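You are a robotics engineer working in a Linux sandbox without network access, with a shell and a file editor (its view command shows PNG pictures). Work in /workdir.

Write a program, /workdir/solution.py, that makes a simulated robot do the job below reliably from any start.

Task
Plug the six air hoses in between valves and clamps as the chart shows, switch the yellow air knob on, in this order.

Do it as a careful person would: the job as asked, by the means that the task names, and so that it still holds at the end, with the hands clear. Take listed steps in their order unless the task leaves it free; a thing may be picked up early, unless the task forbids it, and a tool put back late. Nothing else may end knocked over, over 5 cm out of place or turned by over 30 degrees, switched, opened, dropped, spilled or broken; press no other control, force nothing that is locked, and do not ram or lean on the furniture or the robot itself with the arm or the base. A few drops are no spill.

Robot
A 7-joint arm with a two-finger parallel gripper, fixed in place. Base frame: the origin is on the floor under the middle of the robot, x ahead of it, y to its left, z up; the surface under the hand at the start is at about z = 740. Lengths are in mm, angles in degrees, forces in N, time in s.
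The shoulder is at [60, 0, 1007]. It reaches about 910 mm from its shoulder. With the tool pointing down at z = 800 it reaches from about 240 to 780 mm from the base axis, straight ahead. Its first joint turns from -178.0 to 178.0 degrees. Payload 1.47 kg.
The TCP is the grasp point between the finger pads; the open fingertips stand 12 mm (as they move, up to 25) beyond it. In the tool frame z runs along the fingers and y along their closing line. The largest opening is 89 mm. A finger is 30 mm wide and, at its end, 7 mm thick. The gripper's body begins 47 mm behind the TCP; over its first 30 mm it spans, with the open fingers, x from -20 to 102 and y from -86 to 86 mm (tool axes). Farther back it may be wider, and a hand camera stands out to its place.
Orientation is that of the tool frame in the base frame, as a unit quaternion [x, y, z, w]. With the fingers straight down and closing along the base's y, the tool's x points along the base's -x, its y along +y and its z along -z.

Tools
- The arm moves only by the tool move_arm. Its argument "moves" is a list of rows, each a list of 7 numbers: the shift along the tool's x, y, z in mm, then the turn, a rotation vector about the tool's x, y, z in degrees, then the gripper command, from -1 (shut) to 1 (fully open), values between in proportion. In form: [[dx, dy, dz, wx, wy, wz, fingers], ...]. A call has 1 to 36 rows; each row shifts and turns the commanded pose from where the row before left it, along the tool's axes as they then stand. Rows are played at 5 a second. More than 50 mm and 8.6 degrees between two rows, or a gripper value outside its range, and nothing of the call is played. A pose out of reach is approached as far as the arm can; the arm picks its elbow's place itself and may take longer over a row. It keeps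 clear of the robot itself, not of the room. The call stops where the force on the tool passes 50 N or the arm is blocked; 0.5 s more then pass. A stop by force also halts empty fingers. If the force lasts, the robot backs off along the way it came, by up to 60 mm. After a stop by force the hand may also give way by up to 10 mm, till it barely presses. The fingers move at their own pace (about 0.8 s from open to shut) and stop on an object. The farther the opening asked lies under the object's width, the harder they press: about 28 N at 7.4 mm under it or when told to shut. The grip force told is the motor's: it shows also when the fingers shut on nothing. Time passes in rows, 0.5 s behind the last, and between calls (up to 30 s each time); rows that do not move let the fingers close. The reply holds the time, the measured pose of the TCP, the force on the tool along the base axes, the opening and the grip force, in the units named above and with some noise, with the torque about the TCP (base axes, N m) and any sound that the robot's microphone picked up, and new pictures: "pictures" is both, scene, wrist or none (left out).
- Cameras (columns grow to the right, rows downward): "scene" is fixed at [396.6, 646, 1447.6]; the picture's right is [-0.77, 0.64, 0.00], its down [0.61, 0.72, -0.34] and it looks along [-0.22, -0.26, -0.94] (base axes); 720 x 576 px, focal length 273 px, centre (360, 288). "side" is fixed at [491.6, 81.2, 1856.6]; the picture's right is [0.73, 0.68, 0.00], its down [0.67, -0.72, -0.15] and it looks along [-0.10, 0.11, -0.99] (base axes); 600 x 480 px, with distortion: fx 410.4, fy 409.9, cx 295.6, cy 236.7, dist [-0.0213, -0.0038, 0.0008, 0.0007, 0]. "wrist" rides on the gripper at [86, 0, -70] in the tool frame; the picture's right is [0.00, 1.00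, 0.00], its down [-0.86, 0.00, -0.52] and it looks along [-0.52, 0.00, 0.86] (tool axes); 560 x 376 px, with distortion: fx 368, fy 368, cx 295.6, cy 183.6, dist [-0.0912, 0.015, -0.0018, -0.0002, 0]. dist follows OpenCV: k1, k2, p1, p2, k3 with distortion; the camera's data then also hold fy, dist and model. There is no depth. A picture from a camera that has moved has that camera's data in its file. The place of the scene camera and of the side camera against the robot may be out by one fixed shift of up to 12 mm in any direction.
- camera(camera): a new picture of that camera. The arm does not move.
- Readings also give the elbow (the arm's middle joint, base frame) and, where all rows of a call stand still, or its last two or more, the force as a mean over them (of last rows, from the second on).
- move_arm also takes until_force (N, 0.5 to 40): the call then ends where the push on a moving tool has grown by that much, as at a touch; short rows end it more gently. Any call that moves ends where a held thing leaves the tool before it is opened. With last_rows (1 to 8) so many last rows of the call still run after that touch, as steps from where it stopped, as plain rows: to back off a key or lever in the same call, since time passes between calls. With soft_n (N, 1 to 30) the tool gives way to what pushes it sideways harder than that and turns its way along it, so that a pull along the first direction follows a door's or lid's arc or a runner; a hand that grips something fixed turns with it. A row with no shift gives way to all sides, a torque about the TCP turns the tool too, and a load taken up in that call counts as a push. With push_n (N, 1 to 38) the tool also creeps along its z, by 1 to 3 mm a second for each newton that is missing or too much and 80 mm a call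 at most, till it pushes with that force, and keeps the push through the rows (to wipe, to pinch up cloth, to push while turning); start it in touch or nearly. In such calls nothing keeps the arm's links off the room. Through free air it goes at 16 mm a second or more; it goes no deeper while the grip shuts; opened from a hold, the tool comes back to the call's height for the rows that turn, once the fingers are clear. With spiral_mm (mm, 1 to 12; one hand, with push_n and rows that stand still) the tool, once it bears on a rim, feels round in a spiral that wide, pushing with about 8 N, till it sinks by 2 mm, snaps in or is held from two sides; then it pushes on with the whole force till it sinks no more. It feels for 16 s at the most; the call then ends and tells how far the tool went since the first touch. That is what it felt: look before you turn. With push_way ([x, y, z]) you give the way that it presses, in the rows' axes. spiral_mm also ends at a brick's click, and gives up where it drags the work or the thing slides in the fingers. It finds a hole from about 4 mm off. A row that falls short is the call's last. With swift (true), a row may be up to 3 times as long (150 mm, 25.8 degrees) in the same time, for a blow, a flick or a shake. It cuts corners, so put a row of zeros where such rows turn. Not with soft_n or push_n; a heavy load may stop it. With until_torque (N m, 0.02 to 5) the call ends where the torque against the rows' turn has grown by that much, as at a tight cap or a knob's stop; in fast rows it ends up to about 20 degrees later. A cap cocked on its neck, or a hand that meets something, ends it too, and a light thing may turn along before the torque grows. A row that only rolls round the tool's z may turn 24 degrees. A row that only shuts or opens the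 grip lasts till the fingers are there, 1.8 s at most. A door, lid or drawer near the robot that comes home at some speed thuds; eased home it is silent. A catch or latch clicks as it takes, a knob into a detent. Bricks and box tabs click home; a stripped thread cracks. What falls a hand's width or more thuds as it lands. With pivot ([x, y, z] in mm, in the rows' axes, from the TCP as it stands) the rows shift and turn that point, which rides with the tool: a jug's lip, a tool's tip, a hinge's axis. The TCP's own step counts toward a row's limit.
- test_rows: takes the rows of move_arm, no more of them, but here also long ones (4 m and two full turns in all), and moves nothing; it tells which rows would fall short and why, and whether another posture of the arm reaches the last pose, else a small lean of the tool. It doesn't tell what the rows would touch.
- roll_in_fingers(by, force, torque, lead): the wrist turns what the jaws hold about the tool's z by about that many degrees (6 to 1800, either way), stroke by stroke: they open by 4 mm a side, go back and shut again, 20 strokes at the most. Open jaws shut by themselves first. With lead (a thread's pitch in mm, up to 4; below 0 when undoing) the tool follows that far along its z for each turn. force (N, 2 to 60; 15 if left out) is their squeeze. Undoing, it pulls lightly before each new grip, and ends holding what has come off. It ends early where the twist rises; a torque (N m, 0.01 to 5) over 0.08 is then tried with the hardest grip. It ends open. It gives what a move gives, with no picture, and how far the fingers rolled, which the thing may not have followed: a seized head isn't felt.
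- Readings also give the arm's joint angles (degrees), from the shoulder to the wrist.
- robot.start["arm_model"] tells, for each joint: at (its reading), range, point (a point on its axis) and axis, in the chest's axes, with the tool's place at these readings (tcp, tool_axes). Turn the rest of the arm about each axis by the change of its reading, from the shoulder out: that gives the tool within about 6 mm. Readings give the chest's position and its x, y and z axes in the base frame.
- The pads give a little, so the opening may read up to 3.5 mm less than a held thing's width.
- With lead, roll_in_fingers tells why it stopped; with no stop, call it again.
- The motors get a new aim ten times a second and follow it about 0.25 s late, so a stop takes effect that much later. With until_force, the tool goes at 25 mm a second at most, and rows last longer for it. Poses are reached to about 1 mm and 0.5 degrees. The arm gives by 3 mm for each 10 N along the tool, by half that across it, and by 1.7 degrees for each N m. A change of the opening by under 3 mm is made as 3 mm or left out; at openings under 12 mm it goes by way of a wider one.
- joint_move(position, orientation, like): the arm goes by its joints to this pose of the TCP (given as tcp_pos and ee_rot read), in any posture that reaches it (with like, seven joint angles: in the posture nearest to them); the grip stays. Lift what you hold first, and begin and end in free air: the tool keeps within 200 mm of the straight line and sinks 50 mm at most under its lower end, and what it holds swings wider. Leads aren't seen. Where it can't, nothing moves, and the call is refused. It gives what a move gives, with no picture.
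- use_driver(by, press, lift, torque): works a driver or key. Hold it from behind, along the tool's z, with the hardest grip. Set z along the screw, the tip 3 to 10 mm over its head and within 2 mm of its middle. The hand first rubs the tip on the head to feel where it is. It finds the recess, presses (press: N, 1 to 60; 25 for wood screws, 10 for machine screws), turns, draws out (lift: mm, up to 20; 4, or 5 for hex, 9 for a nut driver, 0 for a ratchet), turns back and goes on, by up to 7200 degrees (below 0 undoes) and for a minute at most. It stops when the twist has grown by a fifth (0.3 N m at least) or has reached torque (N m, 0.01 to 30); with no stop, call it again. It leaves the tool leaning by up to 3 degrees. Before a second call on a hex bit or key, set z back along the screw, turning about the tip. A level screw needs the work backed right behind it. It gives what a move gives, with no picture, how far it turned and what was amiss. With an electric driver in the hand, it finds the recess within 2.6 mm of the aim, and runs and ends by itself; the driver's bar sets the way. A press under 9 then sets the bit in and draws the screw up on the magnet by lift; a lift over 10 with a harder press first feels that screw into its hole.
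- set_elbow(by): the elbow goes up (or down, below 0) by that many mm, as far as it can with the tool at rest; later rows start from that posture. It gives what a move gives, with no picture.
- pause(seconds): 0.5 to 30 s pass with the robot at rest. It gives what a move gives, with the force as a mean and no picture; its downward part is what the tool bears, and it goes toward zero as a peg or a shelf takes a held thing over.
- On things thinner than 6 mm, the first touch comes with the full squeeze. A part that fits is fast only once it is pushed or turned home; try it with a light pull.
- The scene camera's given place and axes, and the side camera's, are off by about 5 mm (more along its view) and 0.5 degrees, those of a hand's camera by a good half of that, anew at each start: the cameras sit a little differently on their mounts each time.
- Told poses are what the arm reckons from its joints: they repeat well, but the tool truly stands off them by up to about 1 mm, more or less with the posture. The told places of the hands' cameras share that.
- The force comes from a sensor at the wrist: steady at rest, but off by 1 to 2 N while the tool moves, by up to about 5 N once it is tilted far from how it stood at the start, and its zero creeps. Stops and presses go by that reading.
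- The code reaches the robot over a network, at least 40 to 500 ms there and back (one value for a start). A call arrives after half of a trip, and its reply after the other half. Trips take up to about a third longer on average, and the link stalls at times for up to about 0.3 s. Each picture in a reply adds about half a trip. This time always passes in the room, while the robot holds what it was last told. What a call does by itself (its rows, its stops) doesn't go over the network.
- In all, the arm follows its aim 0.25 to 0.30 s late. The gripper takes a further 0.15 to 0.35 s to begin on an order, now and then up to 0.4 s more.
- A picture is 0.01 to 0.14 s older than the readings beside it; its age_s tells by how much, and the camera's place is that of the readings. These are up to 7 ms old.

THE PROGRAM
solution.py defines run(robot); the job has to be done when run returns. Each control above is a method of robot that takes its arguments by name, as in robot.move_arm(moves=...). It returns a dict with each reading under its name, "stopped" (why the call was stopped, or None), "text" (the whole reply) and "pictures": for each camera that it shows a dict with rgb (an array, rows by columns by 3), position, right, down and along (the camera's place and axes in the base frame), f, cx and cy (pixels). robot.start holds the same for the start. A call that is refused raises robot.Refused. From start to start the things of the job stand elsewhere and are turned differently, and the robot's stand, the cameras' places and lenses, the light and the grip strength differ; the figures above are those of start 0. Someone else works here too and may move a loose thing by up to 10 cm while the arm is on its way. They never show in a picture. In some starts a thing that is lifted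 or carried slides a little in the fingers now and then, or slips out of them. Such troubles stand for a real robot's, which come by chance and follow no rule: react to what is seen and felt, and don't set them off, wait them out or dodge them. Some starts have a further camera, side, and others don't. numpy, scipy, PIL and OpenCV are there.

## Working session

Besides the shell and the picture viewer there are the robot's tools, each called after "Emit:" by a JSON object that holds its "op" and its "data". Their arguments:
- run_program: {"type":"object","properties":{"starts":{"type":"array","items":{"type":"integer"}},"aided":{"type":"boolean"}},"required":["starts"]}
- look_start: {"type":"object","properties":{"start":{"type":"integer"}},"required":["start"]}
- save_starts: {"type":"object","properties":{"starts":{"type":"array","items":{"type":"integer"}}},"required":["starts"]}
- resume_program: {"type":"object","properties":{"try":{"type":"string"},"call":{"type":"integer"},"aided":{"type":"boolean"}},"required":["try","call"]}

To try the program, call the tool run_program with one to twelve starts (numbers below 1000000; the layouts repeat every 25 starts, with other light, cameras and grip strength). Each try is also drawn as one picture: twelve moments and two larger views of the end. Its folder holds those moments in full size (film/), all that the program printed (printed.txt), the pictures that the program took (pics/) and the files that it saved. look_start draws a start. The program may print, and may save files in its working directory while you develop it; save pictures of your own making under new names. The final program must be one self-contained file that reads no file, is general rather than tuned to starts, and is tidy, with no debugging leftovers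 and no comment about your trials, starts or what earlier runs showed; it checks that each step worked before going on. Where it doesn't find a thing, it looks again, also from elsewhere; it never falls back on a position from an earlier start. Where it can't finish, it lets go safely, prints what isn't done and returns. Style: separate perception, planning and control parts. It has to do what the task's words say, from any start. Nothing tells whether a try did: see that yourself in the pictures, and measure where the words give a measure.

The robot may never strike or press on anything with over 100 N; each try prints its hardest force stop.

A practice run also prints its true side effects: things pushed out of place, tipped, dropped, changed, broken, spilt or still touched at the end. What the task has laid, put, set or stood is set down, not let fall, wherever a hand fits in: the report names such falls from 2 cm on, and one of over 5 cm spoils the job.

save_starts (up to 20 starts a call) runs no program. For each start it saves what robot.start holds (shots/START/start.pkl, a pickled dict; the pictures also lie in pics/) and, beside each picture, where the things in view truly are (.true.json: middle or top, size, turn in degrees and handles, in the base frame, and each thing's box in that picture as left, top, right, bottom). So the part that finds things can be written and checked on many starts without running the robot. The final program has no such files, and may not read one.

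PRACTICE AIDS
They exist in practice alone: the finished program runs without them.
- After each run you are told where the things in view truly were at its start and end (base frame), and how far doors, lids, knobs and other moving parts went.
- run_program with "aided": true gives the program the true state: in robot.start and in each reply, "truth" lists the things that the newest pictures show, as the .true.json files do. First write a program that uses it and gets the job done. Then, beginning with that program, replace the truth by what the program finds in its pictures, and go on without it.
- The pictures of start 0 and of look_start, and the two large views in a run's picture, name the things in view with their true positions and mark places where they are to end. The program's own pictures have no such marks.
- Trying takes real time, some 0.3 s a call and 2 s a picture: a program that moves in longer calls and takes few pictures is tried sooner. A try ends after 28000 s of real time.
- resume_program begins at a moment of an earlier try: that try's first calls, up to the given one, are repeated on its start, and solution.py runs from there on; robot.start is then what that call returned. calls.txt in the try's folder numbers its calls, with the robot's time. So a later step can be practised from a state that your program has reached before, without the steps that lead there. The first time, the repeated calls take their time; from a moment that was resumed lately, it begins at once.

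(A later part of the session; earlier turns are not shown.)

```bash
cd /workdir; cat src/d_postures.py src/e_plans.py
```

```text
# =================================================================================================
# Planning
# =================================================================================================

FURNITURE = [(BENCH_FRONT, 600, -1000, 1000, 0, BENCH_Z), (470, 900, -1000, 1000, 0, 2000),
             (-1500, 900, 820, 1200, 0, 2000)]


@lru_cache(maxsize=None)
def hand_points(gap, spacing):
    """Points on the fingers and on the rest of the hand, in the tool frame."""
    return box_points(finger_boxes(gap), spacing / 2), box_points(body_boxes(gap), spacing)


def plug_beads(plug):
    """Balls that fill a plug, as rows of x, y, z and radius."""
    return np.column_stack([plug.at(np.array([-19.0, -12, -4, 4, 12, 20])), [5, 7, 7, 8, 4, 3]])


def hose_beads(line):
    points = along_line(line, np.arange(0, len(line) - 0.9, 0.5))
    return np.column_stack([points, np.full(len(points), HOSE_RADIUS)])


def arch_beads(plug, other):
    """Balls along the likely arch of a hose between two plugs, wider where it is less sure."""
    t = np.linspace(0, 1, 41)[:, None]
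    weights = np.hstack([(1 - t) ** 3, 3 * t * (1 - t) ** 2, 3 * t ** 2 * (1 - t), t ** 3])
    for reach in np.arange(20.0, 300, 10):
        stations = -PLUG_TIP - np.array([0, reach])
        line = weights @ np.vstack([plug.at(stations), other.at(stations[::-1])])
        along = np.append(0, np.cumsum(distance(line[1:], line[:-1])))
        if along[-1] > HOSE_LENGTH:
            break
    even = along_line(line, np.interp(t[:, 0] * along[-1], along, np.arange(len(line))))
    return np.column_stack([even, HOSE_RADIUS + 40 * np.minimum(t, 1 - t)])


def densified(poses, step=60.0, spin=15.0):
    """The poses with so many between them that no step is longer or turns farther."""
    dense = [poses[0]]
    for a, b in zip(poses, poses[1:]):
        count = int(np.ceil(max(distance(a.p, b.p) / step, np.linalg.norm(a.turn_to(b)) / spin)))
        dense += [a.towards(b, k / count) for k in range(1, count + 1)]
    return dense


class Room:
    """What the arm has to keep clear of."""

    def __init__(self, panel, cameras):
        self.panel, self.cameras = panel, np.array(cameras)
        self.seated = set()
        self.arches = {}
        self.loose_end = None

    def place(self, u, v, z):
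        return self.panel.to_world(np.array([u, v, z], float))

    def way(self, angle, tilt=90.0):
        """A direction that leans from straight down towards an angle in the panel's frame."""
        return (np.sin(np.radians(tilt)) * self.panel.R @ heading(angle)
                - np.cos(np.radians(tilt)) * UP)

    def seated_plug(self, port):
        return Plug(self.panel.to_world(PORTS[port]) + SEATED_HEIGHT * UP, -UP)

    def furniture_distance(self, points):
        local = self.panel.to_local(points)
        u, v, z = np.moveaxis(local, -1, 0)
        chart = np.maximum.reduce([0.95 * (185 + 0.3 * (z - BENCH_Z) - u), z - 1040,
                                   -220 - v, v - 420])
        cameras = distance(points[..., None, :], self.cameras).min(axis=-1) - 50
        return np.minimum.reduce([box_distance(local, FURNITURE), chart, cameras])

    def solid_distance(self, points):
        plugs = [(u - 7, u + 7, v - 7, v + 7, 700, z + SEATED_HEIGHT + PLUG_TIP)
                 for u, v, z in (PORTS[port] for port in self.seated)]
        gaps = self.furniture_distance(points)
        local = self.panel.to_local(points)
        low = local[..., 2] < 840
        gaps[low] = np.minimum(gaps[low], box_distance(local[low], PANEL_PARTS + plugs))
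        return gaps

    def open_distance(self, points):
        """The distance from the furniture and from all space that the panel's hoses may take."""
        spaces = [(-110, 180, -150, 150, 700, 990 if self.seated else 830)]
        if self.loose_end is not None:
            u, v, _ = self.panel.to_local(self.loose_end)
            spaces.append((u - 40, u + 40, v - 40, v + 40, 700, 990))
        return np.minimum(self.furniture_distance(points),
                          box_distance(self.panel.to_local(points), spaces))

    def brushing(self, poses, gap, beads=()):
        """For each pose, how much the hand brushes hoses; infinite where it meets a solid."""
        p, R = np.array([pose.p for pose in poses])[:, None], np.array([pose.R for pose in poses])
        fingers, body = (self.solid_distance(p + points @ np.swapaxes(R, 1, 2)).min(axis=1)
                         for points in hand_points(gap, 16))
        beads = np.vstack([np.reshape(beads, (-1, 4)), *self.arches.values()])
        apart = box_distance((beads[:, :3] - p) @ R, finger_boxes(gap) + body_boxes(gap))
        brushed = 4 * np.clip(1 - apart / (beads[:, 3] + 4), 0, 2).sum(axis=1)
        return np.where((fingers > 2.5) & (body > 5), brushed, np.inf)

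    def above(self, pose):
        """A pose raised into open air."""
        outline = pose.to_world(np.vstack(hand_points(FULL_GAP, 200)))
        heights = np.arange(0.0, 400, 20)
        clear = self.open_distance(outline + heights[:, None, None] * UP).min(axis=1) > 20
        return pose.raised(heights[clear.argmax() if clear.any() else -1])

    def arm_clearance(self, q):
        """How far the links keep from the room, and the hand from the robot itself."""
        origins, axes = link_frames(q)
        upper = segment_points(origins[..., 0, :], origins[..., 3, :], 4)
        crook = origins[..., 3, :] + axes[..., 3, :, 0] * LINK_A[4]
        fore = segment_points(crook, origins[..., 4, :], 5)
        flange = origins[..., 6, :] - axes[..., 6, :, 2] * LINK_D[6]
        wrist = np.stack([origins[..., 4, :], flange], axis=-2)
        links = np.concatenate([upper[..., 1:, :], fore, wrist], axis=-2)
        corners = np.array([[0, 0, 0], [0, 0, -80], [0, 0, -150], [80, 0, -82.0]])
        hand = origins[..., 6:, :] + corners @ np.swapaxes(axes[..., 6, :, :], -1, -2)
        column = np.broadcast_to(segment_points(SHOULDER - 330 * UP, SHOULDER, 5),
                                 upper.shape[:-2] + (5, 3))
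        trunk = np.concatenate([column, upper], axis=-2)
        outer = np.concatenate([hand, wrist], axis=-2)
        return np.minimum.reduce([
            self.furniture_distance(links).min(axis=-1) - 70,
            distance(np.concatenate([links, hand], axis=-2)[..., :2], MAST).min(axis=-1) - 140,
            distance(outer[..., None, :], trunk[..., None, :, :]).min(axis=(-1, -2)) - 140,
            distance(hand[..., None, :], fore[..., None, :, :]).min(axis=(-1, -2)) - 95])

    def in_open_air(self, q):
        """Whether arm and hand are well clear of everything."""
        origins, axes = link_frames(q)
        outline = np.vstack(hand_points(FULL_GAP, 200)) @ np.swapaxes(axes[..., 6, :, :], -1, -2)
        return ((self.open_distance(origins[..., 6:, :] + outline).min(axis=-1) > 10)
                & (self.arm_clearance(q) > 0))

    def hangs_free(self, q, held):
        """Whether a hose that hangs from a held plug is in open air, and over the bench."""
        origins, axes = link_frames(q)
        drop = 300 + 100 * axes[..., 6, 2, :] @ held.axis
        end = origins[..., 6, :] - drop[..., None] * UP
        return (self.open_distance(end) > 0) & (self.panel.to_local(end)[..., 0] > BENCH_FRONT)


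def posture_cost(q):
    """Low for a posture with the elbow up and the joints away from their limits."""
    elbow = link_frames(q)[0][..., 3, 2]
    return 2 * np.maximum(25 - joint_margin(q), 0) + 0.3 * np.maximum(SHOULDER[2] + 150 - elbow, 0)


def reach_cost(pose):
    q = inverse_kinematics(pose)
    return posture_cost(q).min() if len(q) else np.inf


def travel(q, other):
    return np.abs(q - other).max(axis=-1) + 0.3 * np.abs(q - other).sum(axis=-1)


def best_posture(room, poses, near):
    """The posture for the first pose from which the arm follows all: (cost, first, last) or None."""
    if not all(len(inverse_kinematics(pose)) for pose in poses[:0:-1]):
        return None
    q = inverse_kinematics(poses[0])
    q = q[room.arm_clearance(q) > 0] if len(q) else q
    if not len(q):
        return None
    effort = 0.15 * travel(q, near)
    order = np.argsort(effort + posture_cost(q))[:120]
    chosen = order[::max(len(order) // 30, 1)]
    trail, kept = track(q[chosen], densified(poses))
    kept &= (room.arm_clearance(trail) > 0).all(axis=0)
    jerk = np.abs(np.diff(trail, axis=0, prepend=trail[:1])).max(axis=(0, 2))
    cost = effort[chosen] + posture_cost(trail).max(axis=0) + np.maximum(jerk - 20, 0)
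    best = np.where(kept & (jerk < 50), cost, np.inf).argmin()
    return (cost[best], trail[0, best], trail[-1, best]) if kept[best] and jerk[best] < 50 else None


def plan_route(room, start, goal, held=None):
    """Postures that lead through open air to the goal, also for a held plug's hose; or None."""
    def passable(a, b):
        path = segment_points(a, b, 24)[..., 1:-1, :]
        return room.in_open_air(path).all() and (held is None or room.hangs_free(path, held).all())

    if passable(start, goal):
        return [goal]
    chance = np.random.default_rng(0)
    for spread in (15, 30, 60):
        vias = (start + chance.uniform(0.2, 0.8, (80, 1)) * (goal - start)
                + chance.normal(0, spread, (80, 7)))
        vias = vias[(joint_margin(vias) > 5) & room.in_open_air(vias)]
        for via in sorted(vias, key=lambda q: travel(start, q) + travel(q, goal))[:25]:
            if passable(start, via) and passable(via, goal):
                return [via, goal]
    return None


def looking_pose(target, way, reach, down):
    """The tool's pose with its camera looking this way at a target; down is the picture's."""
    way = unit(way)
    right = unit(np.cross(down, way))
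    R = np.column_stack([right, np.cross(way, right), way]) @ LENS_AXES
    return Pose(target - reach * way - R @ LENS_PLACE, Rotation.from_matrix(R).as_matrix())


def best_viewpoint(room, poses, near):
    """The easiest of some (penalty, pose) that lies in open air: (pose, posture) or None."""
    options = []
    for penalty, pose in poses:
        found = best_posture(room, [pose], near)
        if found and room.in_open_air(found[1]):
            options.append((penalty + found[0], pose, found[1]))
    return min(options, key=lambda option: option[0])[1:] if options else None


def grip_for(slant, depth):
    """A plug as it lies in the fingers, slanting towards the camera's side.

    One corner of the fingertips reaches past the plug's axis by the depth; the other stays behind
    the collar's face, so that it clears the port.
    """
    s, c = np.sin(np.radians(slant)), np.cos(np.radians(slant))
    axis, under = np.array([s, 0, c]), np.array([-c, 0, s])
    corner = np.array([-15.0, 0, fingertip_z(PLUG_WIDTH)])
    return Plug(corner - depth * under - (5.0 - 30 * s) * axis, axis)


BENCH_GRIP = grip_for(36, 6.5)
STANDING_GRIPS = [(0.0, grip_for(36, 8)), (4.0, grip_for(30, 8)), (4.0, grip_for(42, 8))]
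OPENING = 28.0
LIFT = 330.0
HEADINGS = range(0, 360, 15)


def holding_pose(grip, plug, forward):
    """The tool's pose that has a plug in this grip, with the fingers leaning forward past it."""
    def axes(axis, beyond):
        beyond = unit(beyond - (beyond @ axis) * axis)
        return np.column_stack([axis, beyond, np.cross(axis, beyond)])

    R = axes(plug.axis, forward) @ axes(grip.axis, np.array([-1.0, 0, 0])).T
    return Pose(plug.centre - R @ grip.centre, R)


def backed_off(pose, by=70.0):
    return pose.shifted(-by * pose.R[:, 2])


def finger_room(pose, opening, beads):
    """How far the open fingers keep from the beads on their way down to a pose."""
    points = np.stack([pose.raised(height).to_local(beads[:, :3]) for height in (0, 6)])
    return (box_distance(points, finger_boxes(opening)) - beads[:, 3]).min()


def tangle_cost(hose):
    """How badly a hose may catch on others when it is lifted by its first plug.

    It comes free best when it lies on top nearest to its bend, and the crossed leg trails.
    """
    if not hose.crossed:
        return 0.0
    middle = len(hose.line) // 2
    above = min(hose.crossed, key=lambda crossing: abs(crossing[0] - middle))[1]
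    if all(clearly > 0 for _, clearly in hose.crossed):
        return 5.0
    held_leg = np.mean([place for place, _ in hose.crossed]) < middle
    return 20.0 + 200.0 * (above < 0) + 100.0 * held_leg


@dataclass
class Take:
    """A way to take a hose off the bench and lift it."""
    hose: Hose
    pose: Pose
    opening: float
    width: float
    top: Pose = None
    posture: np.ndarray = None

    def lead_in(self, room):
        hover = backed_off(self.pose, 50).raised(15)
        return [room.above(hover.raised(30)), hover]


def plan_lift(room, take, near):
    """Add to a take where it lifts the hose, and the posture; returns its cost and last posture."""
    if not np.isfinite(room.brushing([take.pose.raised(3)], take.opening)[0]):
        return None
    u, v, _ = room.panel.to_local((take.hose.line[0] + take.hose.line.mean(axis=0)) / 2)
    over = room.place(max(u, -90), v, take.pose.p[2] + LIFT)
    for inward in (0, 60, 120):
        take.top = Pose(over - inward * heading(bearing(over)), take.pose.R)
        found = best_posture(room, take.lead_in(room) + [take.pose, take.pose.raised(80), take.top],
                             near)
        if found:
            take.posture = found[1]
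            return found[0] + 0.1 * inward, found[2]
    return None


def plan_pick(room, ends, beads, near):
    """The best of some (cost, hose) to take by its first plug in the grip for plugging; or None."""
    options = []
    for cost, hose in ends:
        take = Take(hose, holding_pose(BENCH_GRIP, hose.plugs[0], -UP), OPENING, PLUG_WIDTH)
        if (hose.untwisted and tangle_cost(hose) < 10 and finger_room(take.pose, OPENING, beads) > 1
                and (lift := plan_lift(room, take, near))):
            options.append((cost + lift[0] + tangle_cost(hose), take))
    return min(options, key=lambda option: option[0])[1] if options else None


def pinch_pose(spot, towards, lean, bench):
    """Fingers round a spot, just over the bench, leaning this way with the camera on top."""
    s, c = np.sin(np.radians(lean)), np.cos(np.radians(lean))
    x, z = c * towards + s * UP, s * towards - c * UP
    height = spot[2] - bench - 1
    inward = min(15.0, height / (2 * s + 1e-6))
    held = [inward - 15, 0, fingertip_z(PLUG_WIDTH) - (height - inward * s) / c]
    R = np.column_stack([x, np.cross(z, x), z])
    return Pose(spot - R @ held, R)


def pinch_options(room, hose, beads):
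    """Ways to take a hose by its first plug or leg: (cost, take, the plug if the leg were stiff)."""
    plug, bench = hose.plugs[0], room.panel.p[2] + BENCH_Z
    spots = [(0.0, plug.at(-8), plug, PLUG_WIDTH)]
    for k in (3, 5, 7, 10, 13, 17):
        along = unit(hose.line[k - 1] - hose.line[k + 1])
        ahead = PLUG_TIP + k * HOSE_LENGTH / (len(hose.line) - 1)
        spots.append((25.0 + k, hose.line[k], Plug(hose.line[k] + ahead * along, along),
                      2 * HOSE_RADIUS))
    options = []
    for (cost, spot, stiff, width), skew, sense, lean in itertools.product(
            spots, (0, -20, 20, -35, 35), (1, -1), (0, 20, 35)):
        take = Take(hose, pinch_pose(spot, turn(UP, skew) @ stiff.axis * sense, lean, bench),
                    width + 11 + 0.45 * abs(skew), width)
        if (lean or not skew) and finger_room(take.pose, take.opening, beads) > 1:
            options.append((cost + 0.6 * abs(skew) + 0.2 * lean, take, stiff))
    return options


# How a hose comes to lie when it is lowered by a plug: along that plug, and towards the other leg.
LAID_HOSE = along_line(np.array([[25.0, 0], [-100, 0], [-160, 10], [-185, 45], [-160, 80],
                                 [-100, 95], [25, 115]]), np.arange(0, 6.01, 0.1))


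def laying_places(room, hose, others):
    """Where to lay a hose's first plug so that it is easy to pick: (cost, plug), best first."""
    half = np.sign(room.panel.to_local(hose.line.mean(axis=0))[1])
    places = []
    for u, v, off in itertools.product(range(-100, 151, 25), range(225, 551, 25),
                                       (0, 20, -20, 40, -40, 60, -60, 80, -80)):
        centre = room.place(u, half * v, LYING_Z)
        angle = bearing(centre - SHOULDER) + off
        line = centre + LAID_HOSE @ [heading(angle), heading(angle + 90 * hose.side)]
        local = room.panel.to_local(line)
        if (local[:, 0].min() < BENCH_FRONT + 10 or local[-1, 0] < BENCH_FRONT + 60
                or room.open_distance(line + 40 * UP).min() < 30):
            continue
        apart = distance(line[:, None], others[:, :3]).min(axis=1, initial=100.0)
        if apart[:7].min() > 26:
            cost = (1.5 * np.sum(apart < 15) + 25 * (apart[-3:].min() < 30) + 0.15 * abs(off)
                    + 0.1 * abs(distance(centre[:2], SHOULDER[:2]) - 520))
            places.append((cost, Plug(centre, heading(angle))))
    return sorted(places, key=lambda place: place[0])


def plan_laying(room, pose, stiff, places, near):
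    """Where the hand, holding a plug from a pose, sets it down: (cost, pose, posture) or None."""
    for cost, plug in places[:200:4]:
        swing = turn(UP, bearing(plug.axis) - bearing(stiff.axis))
        down = pose.turned(swing, stiff.centre).shifted((plug.centre - stiff.centre) * [1, 1, 0])
        pick = holding_pose(BENCH_GRIP, plug, -UP)
        if reach_cost(down.raised(LIFT)) + reach_cost(pick) < 60 and np.isfinite(
                room.brushing([down.raised(3), pick.raised(3)], OPENING).sum()):
            found = best_posture(room, [down.raised(LIFT), down], near)
            if found and best_posture(room, [pick, pick.raised(LIFT)], near):
                return cost + found[0], down, found[1]
    return None


def plan_fetch(room, ends, plugs, near):
    """How to move one of some (cost, hose) to where it can be picked: (take, pose, posture)."""
    hoses = [hose for _, hose in ends]
    beads = bench_beads(hoses, plugs)
    options = sorted(((cost + extra + tangle_cost(hose), take, stiff) for cost, hose in ends
                      for extra, take, stiff in pinch_options(room, hose, beads)),
                     key=lambda option: option[0])
    plans, places = [], {}
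    for cost, take, stiff in options:
        if plans and (len(plans) > 3 or cost > min(plan[0] for plan in plans) - 30):
            break
        lift = plan_lift(room, take, near)
        if lift is None:
            continue
        if id(take.hose) not in places:
            own = bench_beads([take.hose], take.hose.plugs)
            others = beads[distance(beads[:, None], own).min(axis=1) > 0.1]
            places[id(take.hose)] = laying_places(room, take.hose, others)
        laying = plan_laying(room, take.pose, stiff, places[id(take.hose)], lift[1])
        if laying:
            plans.append((cost + lift[0] + laying[0], take, *laying[1:]))
    return min(plans, key=lambda plan: plan[0])[1:] if plans else None


def bench_beads(hoses, plugs):
    return np.vstack([hose_beads(hose.line) for hose in hoses] + [plug_beads(p) for p in plugs])


def twist_cost(bend, towards):
    """The cost of a hose that is made to bend one way from a plug but has to go another."""
    return 0.3 * np.maximum(np.abs(wrapped(bearing(bend) - bearing(towards))) - 45, 0)


def approach_costs(room, poses, beads=()):
    """For each pose at a plug, the cost of getting there and away again."""
    costs = room.brushing([pose.raised(2) for pose in poses], OPENING, beads)
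    for k in np.nonzero(np.isfinite(costs))[0]:
        way = [backed_off(poses[k], 35)] + [backed_off(poses[k]).raised(z) for z in (0, 60, 120)]
        costs[k] += room.brushing(way, OPENING, beads).max() / 2 + reach_cost(poses[k]) / 2
    return costs


def seating_options(room, grip, port, first=None):
    """Ways to put a plug into a port, given the hose's first port if that is in: (cost, pose)."""
    plug = room.seated_plug(port)
    own = arch_beads(room.seated_plug(first), plug)[:-9] if first else ()
    poses = [holding_pose(grip, plug, room.way(angle)) for angle in HEADINGS]
    return [option for option in zip(approach_costs(room, poses, own), poses)
            if np.isfinite(option[0])]


def second_plug_options(room, plug, first, port, grip, seatings, step=1):
    """Ways to bring a hose's loose plug to its port: (cost, pose to take, pose to seat)."""
    start, goal = room.seated_plug(first), room.seated_plug(port)
    own = arch_beads(start, plug)[:-9]
    poses = [holding_pose(grip, plug, heading(angle)[:2] @ across(plug.axis))
             for angle in HEADINGS[::step]]
    bend = unit(np.cross(np.cross(plug.axis, start.centre - plug.centre), plug.axis))
    return [(cost + extra + 0.1 * np.linalg.norm(take.turn_to(seat))
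             + twist_cost(seat.R @ (bend @ take.R), start.centre - goal.centre), take, seat)
            for cost, take in zip(approach_costs(room, poses, own), poses) if np.isfinite(cost)
            for extra, seat in seatings]


def crossing_cost(room, start, goal):
    """The cost of moving a plug straight across the arches of other hoses."""
    path = segment_points(start[:2], goal[:2], 20)[:, None]
    return sum(30 * ramp(distance(path, beads[:, :2]).min(), 30, 5) for beads in room.arches.values())


def landing_options(room, first, port):
    """Where the loose plug may stand once the first is in: (cost of the rest, place)."""
    start, goal = room.seated_plug(first).centre, room.seated_plug(port).centre
    grip = STANDING_GRIPS[0][1]
    seatings, options = seating_options(room, grip, port, first), []
    for angle, reach in itertools.product(HEADINGS, (80, 105, 130)):
        u, v, _ = room.panel.to_local(start + reach * room.way(angle))
        floor = 750.0 if box_distance(np.array([u, v, 745.0]), PANEL_PARTS[:1]) < 0 else BENCH_Z
        plug = Plug(room.place(u, v, floor + PLUG_TIP), -UP)
        space = box_distance(np.array([u, v, 775.0]), [b for b in PANEL_PARTS if b[5] > 760])
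        if space > 22 and u > BENCH_FRONT + 40:
            rest = [option[0] for option in
                    second_plug_options(room, plug, first, port, grip, seatings, 2)]
            options += [(min(rest) + crossing_cost(room, plug.centre, goal) + 1.5 * max(45 - space, 0)
                         + 0.1 * distance(plug.centre, goal), plug.centre)] if rest else []
    return options


@dataclass
class Placing:
    """A way to put in a hose's first plug, and where its other plug comes to stand."""
    cost: float
    port: tuple
    seat: Pose
    landing: np.ndarray
    hang: np.ndarray

    def way_in(self, grip):
        """Poses from high over the panel, by setting the other plug down, to over the port."""
        aside = (self.landing - self.hang - grip.to_world(self.seat).centre) * [1, 1, 0]
        over = self.seat.shifted(aside)
        return [over.raised(360), over.raised(130), self.seat.raised(50)]


def plan_placings(room, ports, near):
    """The best placing for each side (1 or -1) on which the hose may lie when it is picked."""
    options = {1: [], -1: []}
    for first, other in (ports, ports[::-1]):
        start, goal = room.seated_plug(first).centre, room.seated_plug(other).centre
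        landings = landing_options(room, first, other)
        for (cost, seat), side in itertools.product(seating_options(room, BENCH_GRIP, first), options):
            hang = -90.0 * side * seat.R[:, 1]
            options[side] += [
                Placing(cost + rest + twist_cost(hang, goal - start)
                        + 0.4 * distance(place[:2], (start + hang)[:2]), first, seat, place, hang)
                for rest, place in landings if distance(place[:2], (start + hang)[:2]) < 60]
    best = {}
    for side, placings in options.items():
        for placing in sorted(placings, key=lambda placing: placing.cost)[:40]:
            out = backed_off(placing.seat)
            if best_posture(room, placing.way_in(BENCH_GRIP) + [placing.seat, out, room.above(out)],
                            near):
                best[side] = placing
                break
    return best


def plan_transfer(room, take, seat, first):
    """Poses that carry a hose's second plug round other hoses to over its port, and their cost."""
    over, anchor = seat.raised(55), room.seated_plug(first).centre
    lifted = take.raised(max(over.p[2] - take.p[2], 20))
    sideways = across(unit(over.p - lifted.p))[0]
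    options = []
    for out, up in itertools.product((0, 40, -40, 80, -80), (0, 60)):
        path = [lifted, lifted.towards(over, 0.5).shifted(out * sideways + up * UP), over]
        stretch = max(distance(path[1].p, anchor) - 230, 0)
        options.append((room.brushing(densified(path, 25), PLUG_WIDTH).max() + 0.1 * abs(out)
                        + 0.15 * up + stretch, path))
    return min(options, key=lambda option: option[0])


def plan_second_plug(room, plug, first, port, near):
    """How to bring the loose plug to its port: (grip, take, transfer, seat, posture) or None."""
    options = [(extra + cost, grip, take, seat) for extra, grip in STANDING_GRIPS
               for cost, take, seat in second_plug_options(
                   room, plug, first, port, grip, seating_options(room, grip, port, first))]
    plans = []
    for cost, grip, take, seat in sorted(options, key=lambda option: option[0])[:150]:
        detour, transfer = plan_transfer(room, take, seat, first)
        hover, out = backed_off(take), backed_off(seat)
        found = np.isfinite(detour) and best_posture(
            room, [room.above(hover), hover, take, *transfer, seat, out, room.above(out)], near)
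        if found:
            plans.append((cost + detour + found[0] / 2, grip, take, transfer, seat, found[1]))
        if len(plans) > 7:
            break
    return min(plans, key=lambda plan: plan[0])[1:] if plans else None


def plan_knob(room, angle, near):
    """Poses that hold the knob's handle and turn it from an angle to on: (poses, posture) or None."""
    top, options = room.panel.to_world(KNOB), []
    for flip, lean in itertools.product((0, 180), (0, 15, -15, 30, -30)):
        upright = pinch_pose(top - 7 * UP, room.way(angle + flip), 0, top[2] - 15)
        hold = upright.turned(turn(upright.R[:, 1], lean), top - 7 * UP)
        poses = [hold.turned(turn(UP, part), top) for part in np.linspace(0, 98 - angle, 8)]
        ends = [room.above(pose.raised(40)) for pose in (poses[0], poses[-1])]
        brushed = room.brushing([pose.raised(z) for pose in poses for z in (25, 80)], OPENING).max()
        found = best_posture(room, [ends[0], *poses, ends[1]], near)
        if found:
            options.append((brushed + 0.3 * abs(lean) + found[0], poses, found[1]))
    return min(options, key=lambda option: option[0])[1:] if options else None
```

```bash
cd /workdir; cat src/f_control.py src/g_job.py
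```

```text
# =================================================================================================
# Control
# =================================================================================================


class Setback(Exception):
    """A step did not work."""


class Arm:
    """Moves the hand, keeps the latest readings and takes the wrist camera's pictures."""

    def __init__(self, robot):
        self.robot = robot
        self.mount, self.white = np.zeros(6), np.ones(3)
        self.note(robot.start)
        self.opening = self.gap

    def note(self, reply):
        self.reply = reply
        self.pose = Pose(np.array(reply["tcp_pos"], float),
                         Rotation.from_quat(reply["ee_rot"]).as_matrix())
        self.joints = np.array(reply["joint angles"], float)
        self.force = np.array(reply["contact_force"], float)
        self.gap = float(reply["finger_gap"])

    def rows(self, poses, step, spin):
        path = densified([self.pose] + poses, step, spin)
        grip = float(np.clip(2 * self.opening / FULL_GAP - 1, -1, 1))
        return [[*a.to_local(b.p).tolist(), *(a.turn_to(b) @ a.R).tolist(), grip]
                for a, b in zip(path, path[1:])] or [[0.0] * 6 + [grip]]

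    def play(self, poses, step=40.0, spin=8.0, **options):
        """Move through poses; tell whether the arm was stopped on the way."""
        rows = self.rows(poses, step, spin)
        for first in range(0, len(rows), 36):
            self.note(self.robot.move_arm(moves=rows[first:first + 36], **options))
            if self.reply["stopped"]:
                return True
        return False

    def go(self, *poses, step=40.0, spin=8.0, opening=None):
        """Move through poses, which nothing should hinder."""
        self.opening = self.opening if opening is None else opening
        if self.play(list(poses), step, spin):
            raise Setback(f"the arm was stopped: {self.reply['stopped']}")
        missed = np.linalg.norm(self.pose.turn_to(poses[-1]))
        if distance(self.pose.p, poses[-1].p) > 10 or missed > 4:
            raise Setback("the arm fell short")

    def feel(self, pose, force, step=2.0):
        """Move towards a pose till the tool meets a force; tell whether it did."""
        return self.play([pose], step, until_force=force)

    def set_fingers(self, opening):
        self.opening = opening
        self.play([])

    def swing(self, posture, splits=3):
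        """Go to a posture by the joints, in parts where the whole is refused."""
        origins, axes = link_frames(posture)
        try:
            self.note(self.robot.joint_move(
                position=origins[6].tolist(), like=posture.tolist(),
                orientation=Rotation.from_matrix(axes[6]).as_quat().tolist()))
        except self.robot.Refused as refusal:
            if not splits:
                raise Setback(f"a joint move was refused: {refusal}") from refusal
            self.swing((self.joints + posture) / 2, splits - 1)
            self.swing(posture, splits - 1)
        if self.reply["stopped"]:
            raise Setback(f"the arm was stopped: {self.reply['stopped']}")

    def travel_to(self, room, posture, held=None):
        route = (plan_route(room, self.joints, posture, held)
                 or plan_route(room, self.joints, posture))
        if route is None:
            raise Setback("no way through open air")
        for via in route:
            self.swing(via)

    def shut_on(self, width):
        """Shut the fingers, and check that they hold something this wide."""
        self.set_fingers(0.0)
        if not width - 3.6 < self.gap < width + 3:
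            raise Setback(f"the fingers shut to {self.gap:.0f} mm instead of {width:.0f} mm")

    def settle_on_bench(self, pose):
        """Lower the fingers round something till they almost touch the bench; tell how far off it is."""
        self.go(pose.raised(14))
        self.feel(pose.raised(-4), 3)
        height = self.pose.p[2] - pose.p[2]
        if height > 2.5:
            raise Setback("the fingers came down on something")
        self.go(pose.raised(height + 1.2))
        return height + 1.0

    def push_home(self, seat):
        """Push the held plug into a port, feeling along for the hole; tell whether it snapped in."""
        forward = unit(seat.R[:, 2] * [1, 1, 0])
        for along, aside in ((0, 0), (2.5, 0), (-2.5, 0), (5, 0), (-5, 0), (0, 2.5), (0, -2.5)):
            aim = seat.shifted(along * forward + aside * seat.R[:, 1])
            self.go(aim.raised(20), step=15)
            self.feel(aim.raised(6), 9)
            if self.pose.p[2] - aim.p[2] < 10.5:
                self.feel(self.pose.raised(-22), 27, step=1.5)
                return "snap" in str(self.reply.get("heard"))
            self.go(self.pose.raised(7))
        raise Setback("the plug did not find its port")

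    def holds_fast(self):
        """Try the held plug with a light pull."""
        self.go(self.pose.raised(1.5))
        return self.feel(self.pose.raised(9), 7, step=1.5)

    def look(self):
        view = View(self.robot.camera(camera="wrist")["pictures"]["wrist"], self.pose, self.gap)
        view.correct(self.mount, self.white)
        return view


# =================================================================================================
# The job
# =================================================================================================


class Job:
    def __init__(self, robot):
        self.arm = Arm(robot)
        self.overviews = {name: View(picture) for name, picture in robot.start["pictures"].items()}
        self.room = None
        self.last_seen = {}

    def look_from(self, poses):
        """A picture from the easiest of some (penalty, pose), or None if none can be reached."""
        found = best_viewpoint(self.room, poses, self.arm.joints)
        if found is None:
            return None
        self.arm.travel_to(self.room, found[1])
        return self.arm.look()

    def look_down_at(self, u, v, z, reach, rolls):
        room = self.room
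        return self.look_from([
            (tilt + 10 * k, looking_pose(room.place(u, v, z), room.way(0, tilt), reach,
                                         room.way(roll)))
            for k, roll in enumerate(rolls) for tilt in (0, 10, 20, 30)])

    def find_panel(self):
        """Find the panel, and learn from it how the wrist camera is set."""
        cameras = [view.eye.p for name, view in self.overviews.items() if name != "wrist"]
        guesses = sorted(map(guess_panel, self.overviews.values()), key=lambda guess: -guess[0])
        sweep = [panel_frame(*(500 * heading(angle)), angle) for angle in (0, 45, -45)]
        for guess in [frame for _, frame in guesses] + sweep:
            room = self.room = Room(guess, cameras)
            views = [self.look_down_at(20, 0, 790, 380, (-60, 60, -120, 120))]
            if views[0] is None:
                continue
            guess = guess_panel(views[0])[1]
            if len(find_rings(views[0], guess)) < 6:
                continue
            room.panel = fit_panel(views, guess)[0]
            self.arm.white = plate_white(views[0], room.panel)
            for side in (1, -1):
                views.append(self.look_from([
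                    (abs(angle - 90) / 3, looking_pose(room.place(10, 0, 790), room.way(
                        -side * angle, 25), 250, room.way(-side * angle)))
                    for angle in (45, 60, 75, 90)]))
            room.panel, self.arm.mount = fit_panel([view for view in views if view], room.panel)
            return
        raise Setback("the panel was not found")

    def find_chart(self):
        room = self.room
        for v, reach in ((130, 430), (40, 480), (220, 480), (130, 370)):
            view = self.look_from([
                (0, looking_pose(room.place(250, v, 880), room.way(0, tilt), reach, sense * UP))
                for sense in (1, -1) for tilt in (45, 55)])
            if view and (chart := read_chart(view, room.panel)):
                return chart
        raise Setback("the chart could not be read")

    def survey_bench(self, colour, expected):
        """Look for the hoses of a colour beside the panel; returns them and all plugs seen."""
        def tint(side):
            area = level_grid(self.room.panel, np.arange(-200.0, 150, 3),
                              side * np.arange(210.0, 480, 3), LYING_Z)
            return sum(view.sample(view.maps[colour], area).sum()
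                       for view in self.overviews.values())

        likely, best = max((1, -1), key=tint), ([], [])
        spots = [(u, likely * v) for u, v in ((0, 275), (-40, 380), (-130, 290), (130, 290),
                                              (0, 190), (0, 470), (0, -275))]
        for u, v in self.last_seen.get(colour, []) + spots:
            view = self.look_down_at(u, v, LYING_Z, 460, -np.sign(v) * np.array([90, 70, 110]))
            found = find_hoses(view, colour, self.room.panel) if view else best
            best = max(best, found, key=lambda seen: (len(seen[0]), len(seen[1])))
            if len(best[0]) >= expected:
                break
        return best

    def remember(self, colour, points):
        """Aim the next look for a colour's hoses at these points, clear of the fingers."""
        local = self.room.panel.to_local(points)
        u, v, _ = (local.min(axis=0) + local.max(axis=0)) / 2
        self.last_seen[colour] = [(u, v - 65 * np.sign(v))]

    def grasp_on_bench(self, colour, take):
        """Take hold of a hose and lift it; returns its first plug in the tool's frame."""
        arm, room, plug, pose = self.arm, self.room, take.hose.plugs[0], take.pose
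        arm.travel_to(room, take.posture)
        arm.go(take.lead_in(room)[-1], opening=take.opening)
        if take.width == PLUG_WIDTH:
            seen, fit = fit_plug([arm.look()], colour, plug, room.panel, (0.02, 0.02, 5, 0.01, 1))
            if fit < 0.55 or distance(seen.centre, plug.centre) > 8:
                raise Setback("the hose is not where it was seen")
            swing = turn(UP, bearing(seen.axis) - bearing(plug.axis))
            pose = pose.turned(swing, plug.centre).shifted((seen.centre - plug.centre) * [1, 1, 0])
            plug = seen
        bench = arm.settle_on_bench(pose)
        arm.shut_on(take.width)
        held = Plug(plug.centre + bench * UP, plug.axis).to_local(arm.pose)
        arm.go(pose.raised(80), take.top, step=22)
        return held

    def set_down(self, pose, opening):
        arm = self.arm
        arm.go(pose.raised(12), step=22)
        arm.feel(pose.raised(-4), 3)
        arm.set_fingers(opening)
        arm.go(self.room.above(pose.raised(90)))

    def pick_hose(self, colour, placings, left):
        """Pick a hose for plugging, moving it first where need be: (grip, placing)."""
        arm, room = self.arm, self.room
        least = min(placing.cost for placing in placings.values())
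        for moved in range(4):
            hoses, plugs = self.survey_bench(colour, left)
            if not hoses:
                raise Setback(f"no {colour} hose was found")
            ends = [(placings[end.side].cost - least if end.side in placings else 100.0, end)
                    for hose in hoses for end in (hose, hose.reversed())]
            suited = [(cost, end) for cost, end in ends if cost < 15 + 20 * moved]
            take = plan_pick(room, suited, bench_beads(hoses, plugs), arm.joints)
            if take:
                held = self.grasp_on_bench(colour, take)
                return pinched(held), placings[take.hose.side]
            fetch = plan_fetch(room, ends, plugs, arm.joints)
            if fetch is None:
                raise Setback(f"no {colour} hose can be taken")
            take, down, posture = fetch
            self.remember(colour, np.vstack([down.p] + [hose.line for hose in hoses]))
            held = self.grasp_on_bench(colour, take)
            arm.travel_to(room, posture, held)
            self.set_down(down, take.width + 14)
        raise Setback(f"no {colour} hose came to lie so that it can be picked")

    def seat_plug(self, colour, port, grip, seat):
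        """Put the plug that is held over its port into it, and let go."""
        arm, room = self.arm, self.room
        seen, fit = fit_held_plug(arm.look(), colour, grip, room.panel)
        if fit < 0.5:
            raise Setback("the plug does not lie well in the fingers")
        seat = holding_pose(seen, room.seated_plug(port), seat.R[:, 2])
        snapped = arm.push_home(seat)
        fast = arm.holds_fast()
        print(port, snapped, fast)
        if not fast:
            raise Setback("the plug did not hold in its port")
        room.seated.add(port)
        arm.set_fingers(OPENING)
        self.withdraw()

    def withdraw(self):
        out = backed_off(self.arm.pose)
        self.arm.go(out, self.room.above(out), step=25)

    def plug_in_first(self, colour, ports, left):
        arm, room = self.arm, self.room
        placings = plan_placings(room, ports, arm.joints)
        if not placings:
            raise Setback("the ports cannot be reached")
        grip, placing = self.pick_hose(colour, placings, left)
        way = placing.way_in(grip)
        out = backed_off(placing.seat)
        posture = best_posture(room, way + [placing.seat, out, room.above(out)], arm.joints)[1]
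        half = np.sign(room.panel.to_local(arm.pose.p)[1])
        beside = Pose(room.place(-40, half * 290, way[0].p[2]), way[0].R)
        entry = best_posture(room, [beside], posture)
        if entry:
            arm.travel_to(room, entry[1], grip)
        arm.travel_to(room, posture, grip)
        arm.go(*way[1:], step=18)
        room.loose_end = placing.landing
        self.seat_plug(colour, placing.port, grip, placing.seat)

    def look_round(self, place, angle, reach=320):
        """A picture of a place from about this side of it, or None."""
        room = self.room
        return self.look_from([
            (abs(off) + 0.5 * abs(tilt - 45),
             looking_pose(place, room.way(angle + off, tilt), reach, room.way(angle + off + roll)))
            for off in (0, 20, -20) for tilt in (45, 30) for roll in (0, 70, -70)])

    def find_loose_end(self, colour):
        """The plug of a half plugged hose, and the pictures that show it."""
        room, views = self.room, []
        u, v, _ = room.panel.to_local(room.loose_end)
        inward = bearing(np.array([200 - u, -2 * v]))
        for off in (-35, 35, 0, -80, 80):
            view = self.look_round(room.loose_end, inward + off)
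            views += [view] if view else []
            plugs = find_loose_plugs(views, colour, room.panel, room.seated) if views[1:] else []
            plugs = [plug for plug in plugs if distance(plug.centre, room.loose_end) < 90]
            if plugs:
                return min(plugs, key=lambda plug: distance(plug.centre, room.loose_end)), views
        raise Setback("the loose plug was not found")

    def plug_in_second(self, colour, first, port):
        arm, room = self.arm, self.room
        plug, views = self.find_loose_end(colour)
        room.loose_end = plug.centre
        plan = plan_second_plug(room, plug, first, port, arm.joints)
        if plan is None:
            raise Setback("the loose plug cannot be taken")
        grip, take, transfer, seat, posture = plan
        arm.travel_to(room, posture)
        arm.go(backed_off(take), opening=OPENING, step=30)
        plug, fit = fit_plug(views + [arm.look()], colour, plug, room.panel)
        take = holding_pose(grip, plug, take.R[:, 2])
        arm.go(backed_off(take, 30), step=15)
        if arm.feel(take, 4, step=5):
            raise Setback("the fingers met something")
        arm.look()
        arm.shut_on(PLUG_WIDTH)
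        grip = pinched(plug.to_local(arm.pose))
        arm.go(*transfer, step=18, spin=6)
        self.seat_plug(colour, port, grip, seat)
        room.loose_end = None
        room.arches[first, port] = arch_beads(room.seated_plug(first), room.seated_plug(port))

    def connect(self, colour, ports, left):
        room = self.room
        self.plug_in_first(colour, ports, left)
        first, port = ports if ports[0] in room.seated else ports[::-1]
        self.plug_in_second(colour, first, port)

    def read_knob(self):
        for u, v in ((0, 0), (-30, -30), (30, -30)):
            view = self.look_down_at(KNOB[0] + u, KNOB[1] + v, KNOB[2], 300, (90, 45, 135, 180))
            angle = knob_angle(view, self.room.panel) if view else None
            if angle is not None:
                return angle
        raise Setback("the knob was not seen")

    def switch_on(self):
        arm, room = self.arm, self.room
        for _ in range(3):
            angle = self.read_knob()
            print("knob", angle)
            if angle > 80:
                return
            plan = plan_knob(room, angle, arm.joints)
            if plan is None:
                raise Setback("the knob cannot be reached")
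            poses, posture = plan
            arm.travel_to(room, posture)
            arm.go(poses[0].raised(30), opening=OPENING, step=30)
            if arm.feel(poses[0], 5, step=5):
                raise Setback("the fingers met something")
            arm.shut_on(10.5)
            arm.play(poses[1:], spin=3, until_torque=0.8)
            arm.set_fingers(OPENING)
            arm.go(room.above(arm.pose.raised(40)), step=25)
        raise Setback("the knob did not turn")

    def do(self):
        self.find_panel()
        chart = self.find_chart()
        links = sorted(chart.items(), key=lambda link: (abs(CLAMPS[link[1]]), -CLAMPS[link[1]]))
        for done, (valve, clamp) in enumerate(links):
            for colour in ("blue", "red"):
                self.connect(colour, ((valve, colour), (clamp, colour)), len(links) - done)
        self.switch_on()


def run(robot):
    try:
        Job(robot).do()
    except Setback as setback:
        print("Not done:", setback)
```

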